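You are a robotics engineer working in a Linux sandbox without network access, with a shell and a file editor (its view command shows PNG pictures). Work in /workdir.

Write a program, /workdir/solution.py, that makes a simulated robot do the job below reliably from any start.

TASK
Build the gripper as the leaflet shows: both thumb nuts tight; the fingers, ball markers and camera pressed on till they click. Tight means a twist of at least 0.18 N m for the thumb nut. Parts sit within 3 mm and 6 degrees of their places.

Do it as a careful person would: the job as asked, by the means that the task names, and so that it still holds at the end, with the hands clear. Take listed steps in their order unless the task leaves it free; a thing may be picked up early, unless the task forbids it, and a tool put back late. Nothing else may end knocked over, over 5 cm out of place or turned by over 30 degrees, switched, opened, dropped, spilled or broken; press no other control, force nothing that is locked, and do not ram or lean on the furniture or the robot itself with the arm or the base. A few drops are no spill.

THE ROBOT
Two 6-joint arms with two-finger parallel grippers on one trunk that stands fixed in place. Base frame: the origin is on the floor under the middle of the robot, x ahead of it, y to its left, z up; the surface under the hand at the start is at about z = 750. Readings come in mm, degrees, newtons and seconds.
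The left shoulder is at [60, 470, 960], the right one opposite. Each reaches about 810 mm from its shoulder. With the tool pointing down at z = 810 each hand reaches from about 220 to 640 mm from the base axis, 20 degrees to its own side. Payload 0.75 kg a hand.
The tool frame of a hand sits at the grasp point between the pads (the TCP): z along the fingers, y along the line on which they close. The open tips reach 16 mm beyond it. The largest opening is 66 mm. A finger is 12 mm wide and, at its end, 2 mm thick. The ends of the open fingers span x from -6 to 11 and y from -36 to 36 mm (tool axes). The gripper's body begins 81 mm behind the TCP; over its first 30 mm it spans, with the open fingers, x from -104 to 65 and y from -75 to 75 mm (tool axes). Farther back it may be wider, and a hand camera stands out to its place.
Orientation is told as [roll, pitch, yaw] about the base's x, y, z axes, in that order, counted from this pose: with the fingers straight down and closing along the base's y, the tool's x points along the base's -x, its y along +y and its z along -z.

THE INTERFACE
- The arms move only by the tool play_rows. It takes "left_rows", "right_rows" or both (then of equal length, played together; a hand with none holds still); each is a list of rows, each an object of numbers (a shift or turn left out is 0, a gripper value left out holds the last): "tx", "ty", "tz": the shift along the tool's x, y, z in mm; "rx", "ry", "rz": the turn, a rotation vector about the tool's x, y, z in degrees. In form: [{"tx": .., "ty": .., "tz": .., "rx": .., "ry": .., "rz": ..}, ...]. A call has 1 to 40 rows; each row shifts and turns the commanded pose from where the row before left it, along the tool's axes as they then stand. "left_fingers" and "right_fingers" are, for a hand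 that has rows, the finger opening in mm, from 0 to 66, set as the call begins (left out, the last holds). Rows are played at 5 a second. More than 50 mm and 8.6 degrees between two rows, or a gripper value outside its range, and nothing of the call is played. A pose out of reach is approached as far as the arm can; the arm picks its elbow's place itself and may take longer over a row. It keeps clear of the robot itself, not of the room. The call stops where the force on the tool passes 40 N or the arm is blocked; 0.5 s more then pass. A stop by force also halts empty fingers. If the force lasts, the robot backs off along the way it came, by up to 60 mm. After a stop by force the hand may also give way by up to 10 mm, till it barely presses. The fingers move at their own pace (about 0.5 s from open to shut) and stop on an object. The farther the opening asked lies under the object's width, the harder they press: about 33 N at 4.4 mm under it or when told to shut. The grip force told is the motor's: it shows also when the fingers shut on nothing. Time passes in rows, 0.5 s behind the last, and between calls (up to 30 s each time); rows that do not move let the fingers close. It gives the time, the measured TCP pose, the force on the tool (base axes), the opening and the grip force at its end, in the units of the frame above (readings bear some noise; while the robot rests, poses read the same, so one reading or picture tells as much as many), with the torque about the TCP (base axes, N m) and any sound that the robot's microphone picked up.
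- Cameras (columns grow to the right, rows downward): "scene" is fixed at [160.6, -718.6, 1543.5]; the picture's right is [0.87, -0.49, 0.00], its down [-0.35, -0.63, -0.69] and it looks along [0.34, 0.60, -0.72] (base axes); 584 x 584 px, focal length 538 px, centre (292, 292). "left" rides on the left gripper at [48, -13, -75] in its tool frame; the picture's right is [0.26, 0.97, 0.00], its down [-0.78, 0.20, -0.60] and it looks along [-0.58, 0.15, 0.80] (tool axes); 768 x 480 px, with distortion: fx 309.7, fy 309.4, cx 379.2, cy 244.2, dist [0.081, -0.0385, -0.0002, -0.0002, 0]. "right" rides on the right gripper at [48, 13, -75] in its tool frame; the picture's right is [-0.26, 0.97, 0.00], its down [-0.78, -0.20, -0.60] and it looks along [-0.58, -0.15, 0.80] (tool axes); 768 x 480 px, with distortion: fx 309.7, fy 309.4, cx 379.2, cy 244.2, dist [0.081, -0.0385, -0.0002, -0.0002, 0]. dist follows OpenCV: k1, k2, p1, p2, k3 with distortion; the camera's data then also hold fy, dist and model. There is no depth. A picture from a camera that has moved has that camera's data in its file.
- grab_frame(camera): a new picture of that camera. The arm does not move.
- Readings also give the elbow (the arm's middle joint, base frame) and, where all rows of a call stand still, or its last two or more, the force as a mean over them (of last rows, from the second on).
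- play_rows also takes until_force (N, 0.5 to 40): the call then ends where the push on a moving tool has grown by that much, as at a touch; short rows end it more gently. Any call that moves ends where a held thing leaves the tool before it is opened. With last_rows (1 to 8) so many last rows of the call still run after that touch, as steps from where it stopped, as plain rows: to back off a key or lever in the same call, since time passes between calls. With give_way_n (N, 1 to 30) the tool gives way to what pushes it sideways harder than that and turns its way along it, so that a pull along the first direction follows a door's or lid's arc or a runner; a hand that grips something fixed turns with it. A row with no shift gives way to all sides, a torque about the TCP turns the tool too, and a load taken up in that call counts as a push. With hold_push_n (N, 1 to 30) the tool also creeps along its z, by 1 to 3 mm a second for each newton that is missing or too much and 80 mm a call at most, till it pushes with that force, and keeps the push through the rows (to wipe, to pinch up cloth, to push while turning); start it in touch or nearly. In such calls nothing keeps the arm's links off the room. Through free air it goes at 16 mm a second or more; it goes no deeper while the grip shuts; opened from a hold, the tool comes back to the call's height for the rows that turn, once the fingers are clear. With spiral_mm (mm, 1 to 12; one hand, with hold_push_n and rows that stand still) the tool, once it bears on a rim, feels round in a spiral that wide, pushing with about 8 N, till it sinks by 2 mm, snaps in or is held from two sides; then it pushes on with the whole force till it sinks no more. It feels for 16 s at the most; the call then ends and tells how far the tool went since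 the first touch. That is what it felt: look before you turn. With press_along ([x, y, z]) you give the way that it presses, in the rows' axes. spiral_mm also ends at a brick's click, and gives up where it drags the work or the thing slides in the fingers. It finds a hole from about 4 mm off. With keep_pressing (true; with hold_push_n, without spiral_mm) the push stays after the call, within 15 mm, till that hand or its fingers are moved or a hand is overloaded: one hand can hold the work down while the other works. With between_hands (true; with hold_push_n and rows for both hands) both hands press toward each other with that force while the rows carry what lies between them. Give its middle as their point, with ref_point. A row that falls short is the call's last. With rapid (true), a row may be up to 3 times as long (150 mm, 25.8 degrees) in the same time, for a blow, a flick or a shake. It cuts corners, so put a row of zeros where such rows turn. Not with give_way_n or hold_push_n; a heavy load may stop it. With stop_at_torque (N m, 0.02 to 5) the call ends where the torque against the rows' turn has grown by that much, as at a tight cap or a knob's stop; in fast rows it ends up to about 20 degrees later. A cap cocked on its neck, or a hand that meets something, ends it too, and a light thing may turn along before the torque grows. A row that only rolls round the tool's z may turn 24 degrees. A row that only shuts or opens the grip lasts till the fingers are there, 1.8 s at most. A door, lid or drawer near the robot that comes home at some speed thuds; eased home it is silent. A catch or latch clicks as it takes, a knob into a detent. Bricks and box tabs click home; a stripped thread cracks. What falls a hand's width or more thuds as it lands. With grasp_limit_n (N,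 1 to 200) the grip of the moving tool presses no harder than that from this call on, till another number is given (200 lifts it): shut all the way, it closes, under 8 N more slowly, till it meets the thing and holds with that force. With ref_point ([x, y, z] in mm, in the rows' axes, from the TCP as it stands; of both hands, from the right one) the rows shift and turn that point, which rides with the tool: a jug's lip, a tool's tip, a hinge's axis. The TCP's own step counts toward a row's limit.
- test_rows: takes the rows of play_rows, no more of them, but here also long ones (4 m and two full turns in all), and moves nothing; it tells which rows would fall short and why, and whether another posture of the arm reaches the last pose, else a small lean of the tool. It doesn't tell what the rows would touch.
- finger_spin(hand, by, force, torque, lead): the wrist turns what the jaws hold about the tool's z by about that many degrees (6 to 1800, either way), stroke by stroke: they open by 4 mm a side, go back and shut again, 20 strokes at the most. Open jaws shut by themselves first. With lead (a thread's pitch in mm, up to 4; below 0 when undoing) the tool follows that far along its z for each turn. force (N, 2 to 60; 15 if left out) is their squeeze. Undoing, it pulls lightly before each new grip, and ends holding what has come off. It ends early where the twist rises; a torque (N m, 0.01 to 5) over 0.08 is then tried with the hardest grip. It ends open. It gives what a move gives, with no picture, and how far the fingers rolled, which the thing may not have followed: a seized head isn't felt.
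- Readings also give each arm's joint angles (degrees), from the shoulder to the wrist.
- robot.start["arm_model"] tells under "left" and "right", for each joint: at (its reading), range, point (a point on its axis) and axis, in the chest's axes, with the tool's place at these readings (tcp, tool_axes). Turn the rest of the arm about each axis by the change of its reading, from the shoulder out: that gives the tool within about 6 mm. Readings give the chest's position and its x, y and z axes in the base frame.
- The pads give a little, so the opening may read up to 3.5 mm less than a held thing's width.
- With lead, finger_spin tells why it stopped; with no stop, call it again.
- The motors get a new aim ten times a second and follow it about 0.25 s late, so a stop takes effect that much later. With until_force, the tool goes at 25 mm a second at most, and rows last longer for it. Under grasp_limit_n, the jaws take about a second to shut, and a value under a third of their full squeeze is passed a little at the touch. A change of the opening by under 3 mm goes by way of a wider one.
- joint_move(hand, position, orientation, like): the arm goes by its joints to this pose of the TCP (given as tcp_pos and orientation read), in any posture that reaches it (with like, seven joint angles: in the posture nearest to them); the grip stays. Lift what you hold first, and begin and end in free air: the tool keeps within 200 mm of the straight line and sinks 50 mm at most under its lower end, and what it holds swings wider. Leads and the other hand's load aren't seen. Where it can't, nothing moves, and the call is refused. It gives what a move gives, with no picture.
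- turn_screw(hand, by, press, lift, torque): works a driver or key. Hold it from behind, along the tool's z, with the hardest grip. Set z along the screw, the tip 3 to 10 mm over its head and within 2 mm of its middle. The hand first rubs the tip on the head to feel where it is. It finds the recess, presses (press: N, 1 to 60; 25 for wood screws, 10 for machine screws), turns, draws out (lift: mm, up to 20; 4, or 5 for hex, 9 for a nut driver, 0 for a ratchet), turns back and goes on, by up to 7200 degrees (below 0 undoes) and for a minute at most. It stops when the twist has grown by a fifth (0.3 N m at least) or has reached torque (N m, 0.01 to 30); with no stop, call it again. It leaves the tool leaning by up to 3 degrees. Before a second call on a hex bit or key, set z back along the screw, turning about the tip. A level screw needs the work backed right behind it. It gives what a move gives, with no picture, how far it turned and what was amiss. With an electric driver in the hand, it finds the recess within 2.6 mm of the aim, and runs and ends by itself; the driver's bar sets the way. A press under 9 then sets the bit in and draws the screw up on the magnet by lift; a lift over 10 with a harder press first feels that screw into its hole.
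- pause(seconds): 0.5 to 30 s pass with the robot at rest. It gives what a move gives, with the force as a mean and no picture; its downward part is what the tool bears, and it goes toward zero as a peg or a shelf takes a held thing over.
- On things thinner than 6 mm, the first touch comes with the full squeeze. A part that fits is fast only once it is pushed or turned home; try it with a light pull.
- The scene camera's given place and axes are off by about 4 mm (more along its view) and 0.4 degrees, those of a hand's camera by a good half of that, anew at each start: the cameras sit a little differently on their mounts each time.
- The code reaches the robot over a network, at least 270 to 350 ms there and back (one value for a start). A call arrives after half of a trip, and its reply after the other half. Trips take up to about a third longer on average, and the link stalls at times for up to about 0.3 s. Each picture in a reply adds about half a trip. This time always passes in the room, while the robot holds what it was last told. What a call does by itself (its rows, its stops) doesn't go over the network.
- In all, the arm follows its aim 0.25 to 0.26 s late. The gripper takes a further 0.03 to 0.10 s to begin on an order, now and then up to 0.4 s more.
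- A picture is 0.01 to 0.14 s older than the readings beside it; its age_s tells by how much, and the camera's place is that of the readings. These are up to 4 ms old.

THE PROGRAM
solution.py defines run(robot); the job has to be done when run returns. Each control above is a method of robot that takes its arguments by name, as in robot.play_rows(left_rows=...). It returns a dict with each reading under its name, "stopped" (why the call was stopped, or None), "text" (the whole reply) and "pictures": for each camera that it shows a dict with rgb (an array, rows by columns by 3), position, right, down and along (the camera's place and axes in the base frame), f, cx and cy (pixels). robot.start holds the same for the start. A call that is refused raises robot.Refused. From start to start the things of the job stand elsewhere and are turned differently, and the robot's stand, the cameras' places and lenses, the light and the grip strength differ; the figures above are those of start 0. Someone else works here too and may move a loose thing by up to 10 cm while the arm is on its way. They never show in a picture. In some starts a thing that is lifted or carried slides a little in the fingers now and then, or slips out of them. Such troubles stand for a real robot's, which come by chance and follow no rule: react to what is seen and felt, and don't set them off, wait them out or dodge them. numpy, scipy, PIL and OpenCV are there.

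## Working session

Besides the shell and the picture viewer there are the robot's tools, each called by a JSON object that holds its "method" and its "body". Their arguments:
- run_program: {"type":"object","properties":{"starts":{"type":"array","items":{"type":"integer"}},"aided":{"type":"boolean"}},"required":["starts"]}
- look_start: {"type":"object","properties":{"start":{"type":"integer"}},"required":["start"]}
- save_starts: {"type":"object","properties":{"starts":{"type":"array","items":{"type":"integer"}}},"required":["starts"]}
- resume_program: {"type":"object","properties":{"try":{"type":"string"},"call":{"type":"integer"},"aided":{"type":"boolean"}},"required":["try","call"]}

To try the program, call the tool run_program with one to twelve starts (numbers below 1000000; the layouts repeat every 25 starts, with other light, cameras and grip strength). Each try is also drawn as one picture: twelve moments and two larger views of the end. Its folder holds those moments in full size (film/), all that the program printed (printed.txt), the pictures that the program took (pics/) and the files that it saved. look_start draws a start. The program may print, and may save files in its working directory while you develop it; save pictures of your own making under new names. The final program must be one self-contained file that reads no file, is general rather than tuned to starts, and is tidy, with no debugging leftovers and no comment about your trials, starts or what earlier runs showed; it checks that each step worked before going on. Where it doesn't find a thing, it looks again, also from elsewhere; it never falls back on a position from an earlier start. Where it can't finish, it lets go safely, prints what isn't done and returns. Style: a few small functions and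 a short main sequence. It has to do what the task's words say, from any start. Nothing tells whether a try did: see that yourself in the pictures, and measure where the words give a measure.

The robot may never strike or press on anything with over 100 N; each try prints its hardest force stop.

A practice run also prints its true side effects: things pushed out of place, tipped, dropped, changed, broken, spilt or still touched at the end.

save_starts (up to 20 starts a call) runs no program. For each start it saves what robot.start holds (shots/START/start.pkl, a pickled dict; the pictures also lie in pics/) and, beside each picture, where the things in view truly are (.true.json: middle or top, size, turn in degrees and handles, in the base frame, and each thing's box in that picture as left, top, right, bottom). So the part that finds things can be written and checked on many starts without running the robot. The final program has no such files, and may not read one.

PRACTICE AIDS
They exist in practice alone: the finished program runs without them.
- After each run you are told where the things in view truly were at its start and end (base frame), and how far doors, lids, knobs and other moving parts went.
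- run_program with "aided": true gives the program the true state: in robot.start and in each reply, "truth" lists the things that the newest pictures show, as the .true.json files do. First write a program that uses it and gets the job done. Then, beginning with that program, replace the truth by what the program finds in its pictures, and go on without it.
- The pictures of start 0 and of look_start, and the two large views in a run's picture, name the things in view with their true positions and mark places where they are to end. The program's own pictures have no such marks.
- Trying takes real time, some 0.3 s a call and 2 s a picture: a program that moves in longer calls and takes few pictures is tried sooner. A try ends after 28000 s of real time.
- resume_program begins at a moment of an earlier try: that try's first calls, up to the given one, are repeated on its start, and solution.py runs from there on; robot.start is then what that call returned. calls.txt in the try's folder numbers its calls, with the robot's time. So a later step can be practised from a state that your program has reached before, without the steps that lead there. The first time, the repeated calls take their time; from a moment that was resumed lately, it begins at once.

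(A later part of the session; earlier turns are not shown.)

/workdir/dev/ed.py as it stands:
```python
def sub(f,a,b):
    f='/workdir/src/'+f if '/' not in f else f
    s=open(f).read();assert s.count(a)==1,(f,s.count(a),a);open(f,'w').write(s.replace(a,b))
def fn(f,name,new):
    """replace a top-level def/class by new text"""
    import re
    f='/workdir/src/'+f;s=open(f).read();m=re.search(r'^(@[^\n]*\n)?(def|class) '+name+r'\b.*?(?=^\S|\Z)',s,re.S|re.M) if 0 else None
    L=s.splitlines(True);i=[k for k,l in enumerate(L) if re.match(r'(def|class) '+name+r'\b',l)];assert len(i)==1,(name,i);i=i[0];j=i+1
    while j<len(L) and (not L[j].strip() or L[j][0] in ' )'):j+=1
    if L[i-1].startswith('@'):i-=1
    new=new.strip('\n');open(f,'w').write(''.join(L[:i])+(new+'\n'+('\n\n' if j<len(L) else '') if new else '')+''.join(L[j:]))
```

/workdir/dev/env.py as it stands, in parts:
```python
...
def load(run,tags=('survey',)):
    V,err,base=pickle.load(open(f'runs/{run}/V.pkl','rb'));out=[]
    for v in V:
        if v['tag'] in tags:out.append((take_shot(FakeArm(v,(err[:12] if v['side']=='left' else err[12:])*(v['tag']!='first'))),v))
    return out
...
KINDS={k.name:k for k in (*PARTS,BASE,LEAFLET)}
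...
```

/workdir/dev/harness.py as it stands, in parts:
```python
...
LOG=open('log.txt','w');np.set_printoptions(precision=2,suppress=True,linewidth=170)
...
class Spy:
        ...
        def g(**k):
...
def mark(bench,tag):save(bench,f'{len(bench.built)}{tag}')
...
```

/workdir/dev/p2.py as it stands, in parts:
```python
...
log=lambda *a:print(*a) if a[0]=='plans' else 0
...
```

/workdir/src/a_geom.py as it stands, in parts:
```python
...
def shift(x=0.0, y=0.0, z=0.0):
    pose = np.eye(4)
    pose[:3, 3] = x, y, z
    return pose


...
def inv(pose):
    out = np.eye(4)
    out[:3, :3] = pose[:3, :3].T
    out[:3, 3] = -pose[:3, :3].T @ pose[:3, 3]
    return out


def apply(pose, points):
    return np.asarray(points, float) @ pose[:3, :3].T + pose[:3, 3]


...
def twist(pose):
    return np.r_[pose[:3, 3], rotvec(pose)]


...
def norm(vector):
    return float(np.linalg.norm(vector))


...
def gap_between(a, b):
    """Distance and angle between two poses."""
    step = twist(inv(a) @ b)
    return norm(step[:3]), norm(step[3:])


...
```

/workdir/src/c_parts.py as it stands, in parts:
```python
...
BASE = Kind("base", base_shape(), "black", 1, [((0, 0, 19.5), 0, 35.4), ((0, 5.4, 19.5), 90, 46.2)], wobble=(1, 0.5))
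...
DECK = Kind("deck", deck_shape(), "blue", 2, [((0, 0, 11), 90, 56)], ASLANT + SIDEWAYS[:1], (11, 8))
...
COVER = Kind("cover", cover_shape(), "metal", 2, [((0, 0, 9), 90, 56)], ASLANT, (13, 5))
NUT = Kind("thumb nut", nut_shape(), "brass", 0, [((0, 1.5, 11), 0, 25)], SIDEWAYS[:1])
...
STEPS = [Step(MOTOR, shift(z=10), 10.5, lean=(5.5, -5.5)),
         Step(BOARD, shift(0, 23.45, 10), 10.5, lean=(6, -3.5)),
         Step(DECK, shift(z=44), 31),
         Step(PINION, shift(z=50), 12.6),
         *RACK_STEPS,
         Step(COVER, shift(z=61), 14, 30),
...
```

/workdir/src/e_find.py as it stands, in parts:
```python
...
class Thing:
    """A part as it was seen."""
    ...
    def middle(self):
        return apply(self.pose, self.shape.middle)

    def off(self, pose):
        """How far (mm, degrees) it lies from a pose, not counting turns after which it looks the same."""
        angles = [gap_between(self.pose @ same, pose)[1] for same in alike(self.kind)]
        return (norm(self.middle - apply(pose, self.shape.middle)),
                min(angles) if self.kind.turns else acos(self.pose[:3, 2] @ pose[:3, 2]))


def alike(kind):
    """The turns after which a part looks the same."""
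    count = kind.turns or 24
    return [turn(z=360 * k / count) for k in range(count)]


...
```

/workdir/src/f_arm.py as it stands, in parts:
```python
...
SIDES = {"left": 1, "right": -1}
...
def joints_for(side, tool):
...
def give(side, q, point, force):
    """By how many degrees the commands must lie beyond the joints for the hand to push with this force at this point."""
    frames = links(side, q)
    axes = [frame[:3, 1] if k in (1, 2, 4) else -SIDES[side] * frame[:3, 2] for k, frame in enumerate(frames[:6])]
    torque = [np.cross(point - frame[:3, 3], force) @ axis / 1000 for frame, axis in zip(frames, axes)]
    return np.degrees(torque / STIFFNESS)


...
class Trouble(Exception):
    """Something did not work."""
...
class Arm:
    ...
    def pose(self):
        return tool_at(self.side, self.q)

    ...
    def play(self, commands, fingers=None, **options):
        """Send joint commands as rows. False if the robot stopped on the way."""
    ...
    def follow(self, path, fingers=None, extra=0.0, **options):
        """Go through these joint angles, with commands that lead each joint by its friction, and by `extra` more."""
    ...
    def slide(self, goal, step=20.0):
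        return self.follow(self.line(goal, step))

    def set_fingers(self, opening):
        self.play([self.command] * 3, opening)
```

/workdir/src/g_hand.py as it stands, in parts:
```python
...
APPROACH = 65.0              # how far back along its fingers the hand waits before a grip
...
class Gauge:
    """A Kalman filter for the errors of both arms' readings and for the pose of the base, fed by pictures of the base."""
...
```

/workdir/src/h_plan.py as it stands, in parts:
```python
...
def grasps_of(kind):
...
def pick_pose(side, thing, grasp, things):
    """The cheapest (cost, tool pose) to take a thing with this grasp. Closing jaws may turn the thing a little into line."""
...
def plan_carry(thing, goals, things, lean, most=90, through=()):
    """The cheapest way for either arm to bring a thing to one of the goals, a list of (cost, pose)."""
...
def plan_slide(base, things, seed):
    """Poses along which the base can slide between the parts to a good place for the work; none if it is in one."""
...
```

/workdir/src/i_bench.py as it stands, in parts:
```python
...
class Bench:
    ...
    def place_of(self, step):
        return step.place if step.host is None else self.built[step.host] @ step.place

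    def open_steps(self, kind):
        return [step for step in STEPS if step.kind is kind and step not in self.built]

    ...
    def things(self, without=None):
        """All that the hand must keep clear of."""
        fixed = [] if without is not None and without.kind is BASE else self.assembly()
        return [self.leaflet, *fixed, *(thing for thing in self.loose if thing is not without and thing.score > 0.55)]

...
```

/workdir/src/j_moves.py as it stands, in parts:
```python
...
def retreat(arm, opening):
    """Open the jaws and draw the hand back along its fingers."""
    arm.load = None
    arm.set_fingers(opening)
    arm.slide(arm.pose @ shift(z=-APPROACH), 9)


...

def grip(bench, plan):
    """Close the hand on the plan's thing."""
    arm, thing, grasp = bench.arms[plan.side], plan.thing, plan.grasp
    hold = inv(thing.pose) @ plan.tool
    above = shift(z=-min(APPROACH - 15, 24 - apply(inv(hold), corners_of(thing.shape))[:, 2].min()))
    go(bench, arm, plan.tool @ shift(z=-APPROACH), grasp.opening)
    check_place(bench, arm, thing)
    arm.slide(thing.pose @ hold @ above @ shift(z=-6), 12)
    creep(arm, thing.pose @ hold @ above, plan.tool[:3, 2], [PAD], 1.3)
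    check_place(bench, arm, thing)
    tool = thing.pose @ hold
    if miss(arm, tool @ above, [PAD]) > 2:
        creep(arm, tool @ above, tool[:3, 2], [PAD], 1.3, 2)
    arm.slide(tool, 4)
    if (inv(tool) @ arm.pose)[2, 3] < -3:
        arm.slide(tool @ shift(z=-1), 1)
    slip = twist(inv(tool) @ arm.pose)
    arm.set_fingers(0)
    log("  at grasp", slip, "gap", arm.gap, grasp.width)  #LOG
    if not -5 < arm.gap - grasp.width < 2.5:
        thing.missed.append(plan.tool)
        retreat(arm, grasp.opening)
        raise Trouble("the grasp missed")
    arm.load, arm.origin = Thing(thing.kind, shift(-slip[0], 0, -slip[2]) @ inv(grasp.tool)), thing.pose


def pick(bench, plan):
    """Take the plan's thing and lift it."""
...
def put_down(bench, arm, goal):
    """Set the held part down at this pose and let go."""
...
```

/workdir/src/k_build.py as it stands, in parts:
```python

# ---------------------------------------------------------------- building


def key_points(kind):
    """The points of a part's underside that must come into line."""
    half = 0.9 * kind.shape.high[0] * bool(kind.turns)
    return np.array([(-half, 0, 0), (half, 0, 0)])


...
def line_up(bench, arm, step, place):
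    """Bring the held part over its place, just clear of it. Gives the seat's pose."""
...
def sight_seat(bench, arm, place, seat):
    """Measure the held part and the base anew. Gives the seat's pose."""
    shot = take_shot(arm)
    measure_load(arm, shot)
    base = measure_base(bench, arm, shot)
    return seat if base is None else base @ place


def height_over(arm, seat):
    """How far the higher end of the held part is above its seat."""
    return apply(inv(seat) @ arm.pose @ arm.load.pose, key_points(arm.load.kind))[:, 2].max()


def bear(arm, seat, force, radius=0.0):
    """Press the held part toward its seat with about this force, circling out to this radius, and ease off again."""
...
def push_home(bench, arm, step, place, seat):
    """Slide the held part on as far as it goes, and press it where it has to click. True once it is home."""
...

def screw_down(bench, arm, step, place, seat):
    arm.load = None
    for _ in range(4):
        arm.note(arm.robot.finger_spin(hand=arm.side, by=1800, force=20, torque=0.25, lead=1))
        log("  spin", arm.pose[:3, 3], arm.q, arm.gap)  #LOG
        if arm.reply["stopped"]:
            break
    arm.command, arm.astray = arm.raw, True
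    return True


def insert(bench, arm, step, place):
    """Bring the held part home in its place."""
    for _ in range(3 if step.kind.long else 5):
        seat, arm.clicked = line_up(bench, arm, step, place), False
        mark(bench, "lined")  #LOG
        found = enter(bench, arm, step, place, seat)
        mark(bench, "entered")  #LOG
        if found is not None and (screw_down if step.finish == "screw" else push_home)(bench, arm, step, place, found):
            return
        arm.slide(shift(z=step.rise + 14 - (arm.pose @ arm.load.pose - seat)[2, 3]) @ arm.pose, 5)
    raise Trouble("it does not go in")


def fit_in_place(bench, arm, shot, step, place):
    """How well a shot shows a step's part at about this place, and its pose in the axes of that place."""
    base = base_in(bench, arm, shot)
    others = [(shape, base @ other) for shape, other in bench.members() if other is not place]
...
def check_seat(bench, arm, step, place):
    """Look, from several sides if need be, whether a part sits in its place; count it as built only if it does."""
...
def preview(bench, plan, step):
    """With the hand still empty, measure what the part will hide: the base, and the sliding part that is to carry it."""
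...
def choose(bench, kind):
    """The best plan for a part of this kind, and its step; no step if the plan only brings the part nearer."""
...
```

```bash
cd /workdir; sed -n 186,200p runs/022_start7/calls.txt; wc -l runs/022_start7/calls.txt; ls -la --time-style=full-iso runs/022_start7/k/*.jpg | awk '{print $7,$9}' | cut -c1-8,19- | tr '\n' ';'
```

```text
186 493.6 s grab_frame
187 494.2 s grab_frame
188 505.2 s play_rows
189 505.6 s grab_frame
190 507.1 s play_rows
191 510.5 s play_rows
192 512.1 s play_rows
193 525.8 s play_rows
194 526.1 s grab_frame
195 527.6 s play_rows
196 531.0 s play_rows
197 532.7 s play_rows
198 547.1 s play_rows
199 547.4 s grab_frame
200 549.0 s play_rows
260 runs/022_start7/calls.txt
13:51:13 runs/022_start7/k/0167.jpg;13:51:22 runs/022_start7/k/0172.jpg;13:51:34 runs/022_start7/k/0177.jpg;13:51:42 runs/022_start7/k/0179.jpg;13:51:50 runs/022_start7/k/0182.jpg;13:51:56 runs/022_start7/k/0184.jpg;13:52:03 runs/022_start7/k/0186.jpg;13:52:06 runs/022_start7/k/0187.jpg;13:52:35 runs/022_start7/k/0189.jpg;13:53:22 runs/022_start7/k/0194.jpg;13:54:11 runs/022_start7/k/0199.jpg;13:55:03 runs/022_start7/k/0204.jpg;13:55:45 runs/022_start7/k/0209.jpg;13:56:37 runs/022_start7/k/0214.jpg;13:57:22 runs/022_start7/k/0219.jpg;13:57:57 runs/022_start7/k/0224.jpg;13:58:01 runs/022_start7/k/0226.jpg;13:58:06 runs/022_start7/k/0228.jpg;13:58:11 runs/022_start7/k/0230.jpg;13:58:16 runs/022_start7/k/0232.jpg;13:58:20 runs/022_start7/k/0234.jpg;13:58:24 runs/022_start7/k/0236.jpg;13:58:29 runs/022_start7/k/0238.jpg;13:58:32 runs/022_start7/k/0240.jpg;13:58:36 runs/022_start7/k/0242.jpg;13:58:40 runs/022_start7/k/0244.jpg;13:58:45 runs/022_start7/k/0246.jpg;13:58:50 runs/022_start7/k/0248.jpg;13:58:54 runs/022_start7/k/0250.jpg;13:59:00 runs/022_start7/k/0252.jpg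;13:59:09 runs/022_start7/k/0257.jpg;
```

```bash
cd /workdir; python - <<'E'
exec(open('dev/ed.py').read())
sub('f_arm.py','''    def set_fingers(self, opening):
        self.play([self.command] * 3, opening)
''','''    def set_fingers(self, opening):
        self.play([self.command] * 3, opening)

    def let_go(self, opening):
        """Open the jaws, with the joints pushing neither way."""
        self.load = None
        self.play([self.raw + self.sag] * 3, opening)
''')
sub('j_moves.py','''    arm.load = None
    arm.set_fingers(opening)
    arm.slide(arm.pose @ shift(z=-APPROACH), 9)
''','''    arm.let_go(opening)
    arm.slide(arm.pose @ shift(z=-APPROACH), 9)
''')
sub('j_moves.py','''    grip(bench, plan)
    bench.loose.remove(plan.thing)
''','''    grip(bench, plan)
''')
sub('j_moves.py','''@ inv(grasp.tool)), thing.pose
''','''@ inv(grasp.tool)), thing.pose
    bench.loose = [other for other in bench.loose if other is not thing]
''')
fn('k_build.py','enter','''
def enter(bench, arm, step, place):
    """Start the held part into its place. Gives the seat's pose."""
    seat = line_up(bench, arm, step, place)
    if step.finish == "screw":
        arm.slide(seat @ shift(z=step.depth - 3) @ inv(arm.load.pose), 1.5)
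    else:
        (lean_in if step.lean else peck)(arm, step, seat)
    for radius in (2.5, 4, 0):
        seat = sight_seat(bench, arm, place, seat)
        log("  at", twist(inv(seat) @ arm.pose @ arm.load.pose))  #LOG
        if arm.clicked or started(step, seat, arm.pose @ arm.load.pose) or not radius:
            return seat
        bear(arm, seat, 2.5, radius)


def started(step, seat, pose):
    """Whether a part at this pose has begun to go into its place."""
    points = apply(inv(seat) @ pose, key_points(step.kind))
    aside, height = norm(points.mean(0)[:2]), points[:, 2].max()
    return aside < 1.4 and height < step.depth + 1.5 if step.finish == "screw" else aside < 4 and height < step.depth - 3
''')
fn('k_build.py','screw_down','''
def wrist_angle(side, q):
    """The wrist's roll, counted the way that tightens a nut."""
    return -SIDES[side] * q[5]


def roll(arm, height, angle, pace, **options):
    """Roll the wrist to this angle, by about `pace` degrees a row, with the tool at this height. False if it was stopped."""
    q = joints_for(arm.side, shift(z=height - arm.pose[2, 3]) @ arm.pose)
    count = int(abs(angle - wrist_angle(arm.side, q)) / pace) + 2
    return arm.follow([np.r_[q[:5], end] for end in np.linspace(q[5], -SIDES[arm.side] * angle, count)], **options)


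def tighten(arm, drag):
    """Turn on in small steps, bearing down so that the base stays put. True once the twist, less the wrist's drag, is enough."""
    press, twists = give(arm.side, arm.q, arm.pose[:3, 3], np.array([0, 0, -5])), [0]
    while len(twists) < 9 and min(twists[-2:]) < TIGHT:
        roll(arm, arm.pose[2, 3], wrist_angle(arm.side, arm.q) + 2.4, 8, extra=press)
        twists.append(arm.reply[arm.side + "_ft_torque"][2] - drag)
    log("  tighten", np.round(twists, 2), round(drag, 2))  #LOG
    return min(twists[-2:]) >= TIGHT


def screw_down(arm, seat):
    """Turn the held nut down its post, stroke by stroke and slowly toward the end. True once it is tight."""
    thread = min(THREAD, height_over(arm, seat))
    top, turned, drag, arm.load = arm.pose[2, 3], 0, 0.15, None
    for _ in range(13):
        start, height = wrist_angle(arm.side, arm.q), top - min(thread, turned / 360 * PITCH)
        quick = min(STROKE, start + (thread - 1.2) * 360 / PITCH - turned)
        free = ((quick < start + 30 or roll(arm, height, quick, 21, stop_at_torque=0.25))
                and (quick == STROKE or roll(arm, height, STROKE, 8, stop_at_torque=0.12)))
        turned += wrist_angle(arm.side, arm.q) - start
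        log("  stroke", free, round(turned), (inv(seat) @ arm.pose)[:3, 3], arm.gap, arm.reply[arm.side + "_ft_torque"])  #LOG
        if free:
            drag = float(np.clip(arm.reply[arm.side + "_ft_torque"][2], 0.05, 0.25))
        elif tighten(arm, drag):
            return True
        arm.let_go(38)
        roll(arm, top - min(thread, turned / 360 * PITCH), -STROKE, 21)
        arm.set_fingers(0)
        if abs(arm.gap - NUT.grips[0][2]) > 4:
            break
    return False
''')
sub('k_build.py','''# ---------------------------------------------------------------- building

''','''# ---------------------------------------------------------------- building

PITCH, THREAD = 1.0, 6.0  # mm that a nut sinks in one turn, and in all
STROKE = 142.0            # degrees that the wrist rolls either way
TIGHT = 0.25              # N m

''')
fn('k_build.py','insert','''
def insert(bench, arm, step, place):
    """Bring the held part home in its place. False if it is on its thread but not tight."""
    for _ in range(3 if step.kind.long else 5):
        seat, arm.clicked = bench.gauge.base @ place, False
        if not started(step, seat, arm.pose @ arm.load.pose):
            seat = enter(bench, arm, step, place)
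        mark(bench, "entered")  #LOG
        if arm.clicked or started(step, seat, arm.pose @ arm.load.pose):
            if step.finish == "screw":
                return screw_down(arm, seat)
            if push_home(bench, arm, step, place, seat):
                return True
        arm.slide(shift(z=step.rise + 14 - (arm.pose @ arm.load.pose - seat)[2, 3]) @ arm.pose, 5)
    raise Trouble("it does not go in")
''')
fn('k_build.py','build','''
def take(bench, plan, step):
    """Take the part for a step, and leave it where it is if it has begun to go in. Gives its place on the base."""
    arm, seat = bench.arms[plan.side], bench.gauge.base @ bench.place_of(step)
    way_round = inv(seat) @ plan.goal
    if started(step, seat, plan.thing.pose) or step.finish == "screw" and plan.thing.off(seat @ shift(z=3))[0] < 6:
        grip(bench, plan)
        way_round = min(alike(step.kind), key=lambda same: gap_between(seat @ same, arm.pose @ arm.load.pose)[1])
        return bench.place_of(step) @ way_round
    if step.kind.long or step.host:
        preview(bench, plan, step)
    pick(bench, plan)
    if step.finish == "screw":  # begin with the wrist wound back
        way_round = min(alike(NUT), key=lambda same: abs(wrist_angle(arm.side, joints_for(arm.side, seat @ same @ inv(arm.load.pose))) + 90))
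    return bench.place_of(step) @ way_round


def build(bench, kind):
    """Bring a part of this kind to its place, or nearer to it. True once it sits there."""
    plan, step = choose(bench, kind)
    arm = bench.arms[plan.side]
    if step is None:
        pick(bench, plan)
        put_down(bench, arm, plan.goal)
        bench.moves += 1
        return False
    place = take(bench, plan, step)
    home = insert(bench, arm, step, place)
    retreat(arm, plan.grasp.release)
    if not home:
        bench.lost_at = apply(bench.gauge.base, place[:3, 3])
        raise Trouble("it does not get tight")
    return check_seat(bench, arm, step, place)
''')
E
sed -n '/^def take(/,/^def build/p' src/k_build.py | head -5; cat dev/p2.py
```

```text
def take(bench, plan, step):
    """Take the part for a step, and leave it where it is if it has begun to go in. Gives its place on the base."""
    arm, seat = bench.arms[plan.side], bench.gauge.base @ bench.place_of(step)
    way_round = inv(seat) @ plan.goal
    if started(step, seat, plan.thing.pose) or step.finish == "screw" and plan.thing.off(seat @ shift(z=3))[0] < 6:
exec(open('/workdir/dev/env.py').read())
log=lambda *a:print(*a) if a[0]=='plans' else 0
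locate=lambda b,k:sorted([t for t in b.loose if t.kind is k],key=lambda t:-t.score)[:sum(s.kind is k and s not in b.built for s in STEPS)]
class B(Bench):
        d=pickle.load(open(path,'rb'));s.gauge=Gauge();s.gauge.__dict__.update(d['gauge']);th=lambda t:t and Thing(KINDS[t[0]],t[1],t[2])
        s.leaflet=th(d['leaflet']);s.loose=[th(t) for t in d['loose']];s.lost_at=None;s.built={STEPS[i]:p for i,p in d['built']}
for r in sys.argv[1:]:
    b=B(r);base=Thing(BASE,b.gauge.base);t0=time.time()
    path=plan_slide(base.pose,b.things(base),0)
    if path:
        p=plan_carry(base,[(0,path[-1])],b.things(base),30,40,path[::2]);print(p and(p.side,p.grasp.pitch,p.grasp.width,p.cost),time.time()-t0);b.gauge.base=path[-1]
    for s in STEPS[len(b.built):]:
        t0=time.time();print(s.kind.name,end=' ')
        for _ in range(3):
            p,d=choose(b,s)
            if p is None:break
            b.loose.remove(p.thing)
            if d:b.built[s]=inv(b.gauge.base)@p.goal;break
            b.loose.append(Thing(s.kind,p.goal,.9))
        if time.time()-t0>2:print('   time',time.time()-t0)
```

```bash
cd /workdir; python - <<'E'
exec(open('dev/ed.py').read())
fn('k_build.py','started','''
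def started(step, seat, pose, play=4.0):
    """Whether a part at this pose has begun to go into its place."""
    points = apply(inv(seat) @ pose, key_points(step.kind))
    return (pose[2, 2] > 0.95 and norm(points.mean(0)[:2]) < play
            and points[:, 2].max() < step.depth + (2 if step.finish == "screw" else -3))
''')
fn('k_build.py','enter','''
def enter(bench, arm, step, place):
    """Start the held part into its place. Gives the seat's pose, and whether the part has begun to go in."""
    seat = line_up(bench, arm, step, place)
    if step.finish == "screw":
        arm.slide(seat @ shift(z=step.depth - 3) @ inv(arm.load.pose), 1.5)
    else:
        (lean_in if step.lean else peck)(arm, step, seat)
    for radius in (2.5, 4, 0):
        seat = sight_seat(bench, arm, place, seat)
        log("  at", twist(inv(seat) @ arm.pose @ arm.load.pose))  #LOG
        begun = arm.clicked or started(step, seat, arm.pose @ arm.load.pose, 1.4 if step.finish == "screw" else 4)
        if begun or not radius:
            return seat, begun
        bear(arm, seat, 2.5, radius)
''')
fn('k_build.py','insert','''
def insert(bench, arm, step, place):
    """Bring the held part home in its place. False if it is on its thread but not tight."""
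    for _ in range(3 if step.kind.long else 5):
        seat, arm.clicked = bench.gauge.base @ place, False
        seat, begun = (seat, True) if started(step, seat, arm.pose @ arm.load.pose, 6) else enter(bench, arm, step, place)
        if begun and step.finish == "screw":
            return screw_down(arm, seat)
        if begun and push_home(bench, arm, step, place, seat):
            return True
        arm.slide(shift(z=step.rise + 14 - (arm.pose @ arm.load.pose - seat)[2, 3]) @ arm.pose, 5)
    raise Trouble("it does not go in")
''')
sub('k_build.py','if started(step, seat, plan.thing.pose) or step.finish == "screw" and plan.thing.off(seat @ shift(z=3))[0] < 6:','if started(step, seat, plan.thing.pose):')
sub('k_build.py','thread = min(THREAD, height_over(arm, seat))','thread = np.clip(height_over(arm, seat), 0, THREAD)')
open('dev/p2.py','w').write('''exec(open('/workdir/dev/env.py').read())
OUT=[]
log=lambda *a:OUT.append(a[1]) if a[0]=='plans' else 0
locate=lambda b,k:sorted([t for t in b.loose if t.kind is k],key=lambda t:-t.score)[:len(b.open_steps(k))]
class B(Bench):
    def __init__(s,path):
        d=pickle.load(open(path,'rb'));s.gauge=Gauge();s.gauge.__dict__.update(d['gauge']);th=lambda t:t and Thing(KINDS[t[0]],t[1],t[2])
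        s.leaflet=th(d['leaflet']);s.loose=[th(t) for t in d['loose']];s.lost_at=None;s.moves=0;s.built={STEPS[i]:p for i,p in d['built']}
        s.arms={k:type('A',(),dict(side=k)) for k in SIDES}
for r in sys.argv[1:]:
    b=B(r);base=Thing(BASE,b.gauge.base);t0=time.time()
    path=plan_slide(base.pose,b.things(base),0);print(r,end=' ')
    if path:
        p=plan_carry(base,[(0,path[-1])],b.things(base),30,40,path[::2]);print(p and(p.side,p.grasp.pitch,round(p.cost,1)),twist(path[-1])[[0,1,5]].round(),end=': ');b.gauge.base=path[-1]
    for s in STEPS[len(b.built):]:
        t0=time.time();print(s.kind.name[-6:],end=' ')
        for _ in range(4):
            try:p,d=choose(b,s.kind)
            except Trouble:print('NONE',[t.middle.round().tolist() for t in locate(b,s.kind)],end='');b.built[b.open_steps(s.kind)[0]]=b.place_of(s);break
            b.loose.remove(p.thing);print(f"{p.side[0]}{p.grasp.pitch}/{p.cost:.0f}{'' if d else '>%d,%d '%tuple(p.goal[:2,3])}",end='')
            if d:b.built[d]=inv(b.gauge.base)@p.goal;b.moves=0;break
            b.loose.append(Thing(s.kind,p.goal,.9));b.moves+=1
        print(f' ({time.time()-t0:.0f}s)' if time.time()-t0>4 else '',end=' | ')
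    print(flush=True)
''')
E
ls runs/01[5-8]_*/state_survey.pkl | sort -t_ -k2,2 -u > tmp/a.txt; (python dev/p2.py $(sed -n '1~2p' tmp/a.txt) > tmp/o1.txt 2>&1 &  python dev/p2.py $(sed -n '2~2p' tmp/a.txt) > tmp/o2.txt 2>&1; wait); cat tmp/o1.txt tmp/o2.txt
```

```text
runs/017_start0/state_survey.pkl ('left', -10, np.float64(1.3)) [279. -38.  90.]: motor l0/2 |  board l0/2 | deck l0/0 | pinion r50/6>320,-245 r0/0 | rack r0/2 | rack r0/3 | cover l0/2 | mb nut r0/2 | mb nut r0/2 | finger r0/0 | finger r10/2 | marker r-20/1>320,-245 r-10/3 (8s) | marker r-40/4>320,-245 r-10/7 | camera r-20/3 | 
runs/017_start12/state_survey.pkl ('left', 20, np.float64(4.5)) [290. -33. -84.]: motor l0/2 |  board l0/2 | deck l0/0 | pinion r0/0 | rack r0/2 | rack r-10/6 | cover l0/4 | mb nut r0/2 | mb nut r0/2 | finger r0/0 | finger r-20/5 | marker r-10/2 | marker l-20/3 | camera r-20/4 | 
runs/017_start17/state_survey.pkl ('right', 20, np.float64(2.1)) [278. -38.  90.]: motor l0/2 |  board l0/2 | deck l0/2 | pinion r0/1 | rack r0/2 | rack r-50/7>320,-245 r0/2 | cover l0/2 | mb nut r0/2 | mb nut r0/3 | finger r0/0 | finger r0/0 | marker r-10/3 | marker r-10/7 | camera r-20/3 | 
runs/017_start2/state_survey.pkl ('right', -10, np.float64(1.5)) [280. -37.  90.]: motor l0/2 |  board l0/2 | deck l0/2 | pinion r0/0 | rack r0/2 | rack l-30/3>320,175 l0/4 | cover l0/2 | mb nut r0/2 | mb nut r0/2 | finger r0/0 | finger r60/15>320,-245 r0/0 | marker r-10/3 | marker r-10/7 | camera r-20/3 | 
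runs/017_start34/state_survey.pkl ('right', -10, np.float64(1.2)) [279. -38. -90.]: motor l0/2 |  board l0/2 | deck l0/0 | pinion r0/0 | rack r0/2 | rack r10/4 | cover l0/2 | mb nut r0/3 | mb nut r-30/3>320,-245 r0/2 | finger r0/0 | finger r-10/3 | marker r-10/2 | marker r-20/4 | camera r-10/5 | 
runs/017_start7/state_survey.pkl ('left', 0, np.float64(1.0)) [279. -37. -90.]: motor l0/2 |  board l10/3 | deck l0/3 | pinion r-30/8 | rack r0/2 | rack r10/4 | cover l0/4 | mb nut l0/2 | mb nut r-20/2>320,-245 r0/2 | finger r0/0 | finger r0/0 | marker r-10/2 | marker l-20/3 | camera r40/3>320,-245 r-10/5 | 
runs/017_start1/state_survey.pkl ('left', -30, np.float64(7.9)) [285. -41. -85.]: motor l-10/3 |  board l0/2 | deck l0/1 | pinion r-30/8 | rack r0/2 | rack r20/7 | cover l0/2 | mb nut r0/2 | mb nut r0/2 | finger r0/0 | finger r0/0 | marker r-10/2 | marker r-20/5 | camera r-10/4 | 
runs/017_start15/state_survey.pkl ('right', 0, np.float64(1.0)) [278. -38. -90.]: motor l0/2 |  board l0/2 | deck l-30/8 | pinion r0/0 | rack r0/2 | rack l50/7>320,245 l0/3 | cover l0/2 | mb nut r-20/2>320,-245 r0/2 | mb nut r-30/3>320,-245 r0/2 | finger r0/0 | finger r-60/15>320,-245 r0/0 | marker r-10/2 | marker r-20/4 | camera r-10/4 | 
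runs/017_start19/state_survey.pkl ('left', 0, np.float64(1.0)) [279. -37.  90.]: motor l0/2 |  board l0/2 | deck NONE [[646.0, 421.0, 772.0]] | pinion r0/0 | rack r-10/5 | rack r20/7 | cover NONE [[565.0, 422.0, 766.0]] | mb nut r0/2 | mb nut r0/2 | finger r0/0 | finger r0/0 | marker r-10/3 | marker r-10/7 | camera r-20/3 | 
runs/017_start21/state_survey.pkl ('right', -10, np.float64(1.2)) [280. -37.  90.]: motor l-20/7 |  board l0/2 | deck NONE [[652.0, 317.0, 760.0]] | pinion r0/0 | rack r0/2 | rack r-20/7 | cover l0/2 | mb nut r-20/3>295,-245 r0/2 | mb nut r-40/4>420,-140 r0/2 | finger r0/0 | finger r50/8>270,-245 r0/0 | marker r-10/3 | marker r-10/7 | camera r-20/3 | 
runs/017_start38/state_survey.pkl ('left', -10, np.float64(1.2)) [280. -37.  90.]: motor l0/2 |  board l0/2 | deck l0/0 | pinion r-20/3 | rack r0/2 | rack r40/6>295,-245 r0/2 | cover l0/3 | mb nut r0/2 | mb nut r-30/3>320,-245 r0/2 | finger r0/0 | finger r0/0 | marker r-10/2 | marker r40/3>320,-245 r-10/7 | camera r-20/4 | 
```

```bash
cd /workdir; cat > tmp/q.py <<'E'
exec(open('/workdir/dev/p2.py').read().split('for r in sys.argv')[0])
for r in ('017_start19','017_start21'):
    b=B(f'runs/{r}/state_survey.pkl')
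    for t in b.loose:
        if t.kind.long:print(r,t.kind.name,round(t.score,2),t.middle,Rotation.from_matrix(t.pose[:3,:3]).as_euler('xyz',degrees=True))
    T=json.load(open(f'shots/{r.split("start")[1]}/pics/000_scene.true.json'))
    print([(t['name'],t['centre'],t['yaw'],t['tilt']) for t in (T if isinstance(T,list) else T['things']) if 'deck' in t['name'] or 'cover' in t['name']])
    for kind in (DECK,COVER):
        t=locate(b,kind)[0];things=b.things(t)
        print(kind.name,[(g.pitch,round(g.cost,1),round(pick_pose('left',t,g,things)[0],1),round(pick_pose('left',t,g,[])[0],1)) for g in grasps_of(kind) if abs(g.pitch)<=50 and g.cost<1.1 and g.opening==66][:24])
E
python tmp/q.py; grep -n "plans\|TROUBLE" runs/017_start19/log.txt | head -8 | cut -c1-220
```

```text
017_start19 cover 0.9 [564.84 421.87 766.43] [-0.94  0.09 89.29]
017_start19 deck 0.79 [646.16 420.9  771.63] [ 0.05  0.48 89.11]
017_start19 deck 0.6 [615.07 408.84 789.93] [ 4.38 -2.24 93.34]
017_start19 cover 0.52 [522.1  347.94 766.56] [-0.88 -0.46 -0.55]
017_start19 cover 0.47 [ 498.62 -252.73  746.41] [-4.57 -0.52 90.76]
017_start19 cover 0.42 [ 485.83 -274.75  770.56] [ 6.69 -4.92 93.78]
017_start19 cover 0.42 [ 681.62 -293.81  755.56] [-1.18 -3.21 94.5 ]
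017_start19 cover 0.42 [531.12 347.33 758.01] [ 0.2  -2.76 -0.84]
[('guide deck', [648.0, 413.0, 774.0], -91.0, 0), ('slotted cover', [566.0, 415.0, 769.0], -91.0, 0)]
deck [(-50, 0.0, inf, inf), (-50, 1.0, inf, inf), (-40, 0.0, inf, np.float64(3.8)), (-40, 1.0, inf, np.float64(3.9)), (-30, 0.0, inf, np.float64(2.6)), (-30, 1.0, inf, np.float64(2.6)), (-20, 0.0, inf, np.float64(1.8)), (-20, 1.0, inf, np.float64(1.8)), (-10, 0.0, inf, np.float64(1.4)), (-10, 1.0, inf, np.float64(1.4)), (0, 0.0, inf, np.float64(1.4)), (0, 1.0, inf, np.float64(1.4)), (10, 0.0, inf, np.float64(1.4)), (10, 1.0, inf, np.float64(1.5)), (20, 0.0, inf, np.float64(1.8)), (20, 1.0, inf, np.float64(1.8)), (30, 0.0, inf, np.float64(2.6)), (30, 1.0, inf, np.float64(2.6)), (40, 0.0, inf, np.float64(3.9)), (40, 1.0, inf, np.float64(3.9)), (50, 0.0, inf, inf), (50, 1.0, inf, inf)]
cover [(-50, 0.0, inf, np.float64(2.4)), (-50, 1.0, inf, np.float64(2.4)), (-40, 0.0, inf, np.float64(1.5)), (-40, 1.0, inf, np.float64(1.5)), (-30, 0.0, inf, np.float64(0.9)), (-30, 1.0, inf, np.float64(0.9)), (-20, 0.0, inf, np.float64(0.4)), (-20, 1.0, inf, np.float64(0.4)), (-10, 0.0, inf, np.float64(0.1)), (-10, 1.0, inf, np.float64(0.1)), (0, 0.0, inf, np.float64(0.0)), (0, 1.0, inf, np.float64(0.0)), (10, 0.0, inf, np.float64(0.1)), (10, 1.0, inf, np.float64(0.1)), (20, 0.0, inf, np.float64(0.4)), (20, 1.0, inf, np.float64(0.4)), (30, 0.0, inf, np.float64(0.9)), (30, 1.0, inf, np.float64(0.9)), (40, 0.0, inf, np.float64(1.5)), (40, 1.0, inf, np.float64(1.5)), (50, 0.0, inf, np.float64(2.4)), (50, 1.0, inf, np.float64(2.4))]
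017_start21 cover 0.97 [509.37 343.9  767.98] [ 0.11  1.64 91.05]
017_start21 deck 0.54 [652.47 317.33 760.19] [17.3   0.26 91.63]
017_start21 cover 0.48 [548.4  420.47 764.21] [-0.33  6.8   1.78]
017_start21 cover 0.44 [613.34 -80.81 772.8 ] [-3.81 -6.26 90.91]
017_start21 cover 0.44 [ 646.48 -685.59  767.52] [-5.16 -3.79 56.04]
017_start21 cover 0.43 [504.28  16.49 771.95] [-13.49   4.37  -2.56]
[('guide deck', [646.0, 312.0, 767.0], -88.0, 19), ('slotted cover', [506.0, 349.0, 769.0], -88.0, 0)]
deck [(-50, 0.0, inf, inf), (-50, 1.0, inf, inf), (-40, 0.0, inf, inf), (-40, 1.0, inf, inf), (-30, 0.0, inf, inf), (-30, 1.0, inf, inf), (-20, 0.0, inf, inf), (-20, 1.0, inf, inf), (-10, 0.0, inf, inf), (-10, 1.0, inf, inf), (0, 0.0, inf, inf), (0, 1.0, inf, inf), (10, 0.0, inf, inf), (10, 1.0, inf, inf), (20, 0.0, inf, inf), (20, 1.0, inf, inf), (30, 0.0, inf, inf), (30, 1.0, inf, inf), (40, 0.0, inf, inf), (40, 1.0, inf, inf), (50, 0.0, inf, inf), (50, 1.0, inf, inf)]
cover [(-50, 0.0, np.float64(2.2), np.float64(2.2)), (-50, 1.0, np.float64(2.2), np.float64(2.2)), (-40, 0.0, np.float64(1.4), np.float64(1.4)), (-40, 1.0, np.float64(1.4), np.float64(1.4)), (-30, 0.0, np.float64(0.8), np.float64(0.8)), (-30, 1.0, np.float64(0.8), np.float64(0.8)), (-20, 0.0, np.float64(0.3), np.float64(0.3)), (-20, 1.0, np.float64(0.3), np.float64(0.3)), (-10, 0.0, np.float64(0.1), np.float64(0.1)), (-10, 1.0, np.float64(0.1), np.float64(0.1)), (0, 0.0, np.float64(0.0), np.float64(0.0)), (0, 1.0, np.float64(0.0), np.float64(0.0)), (10, 0.0, np.float64(0.1), np.float64(0.1)), (10, 1.0, np.float64(0.1), np.float64(0.1)), (20, 0.0, np.float64(0.3), np.float64(0.3)), (20, 1.0, np.float64(0.3), np.float64(0.3)), (30, 0.0, np.float64(0.8), np.float64(0.8)), (30, 1.0, np.float64(0.8), np.float64(0.8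)), (40, 0.0, np.float64(1.4), np.float64(1.4)), (40, 1.0, np.float64(1.4), np.float64(1.4)), (50, 0.0, np.float64(2.2), np.float64(2.2)), (50, 1.0, np.float64(2.2), np.float64(2.2))]
84:119|357 plans [(np.float64(1.7), True, 'left', 0, 28, 48, [537.0, 575.0, 776.0])]
91:128|381 TROUBLE x it slipped out of the jaws
93:133|390 plans [(np.float64(1.7), True, 'left', 0, 28, 48, [545.0, 583.0, 776.0])]
```

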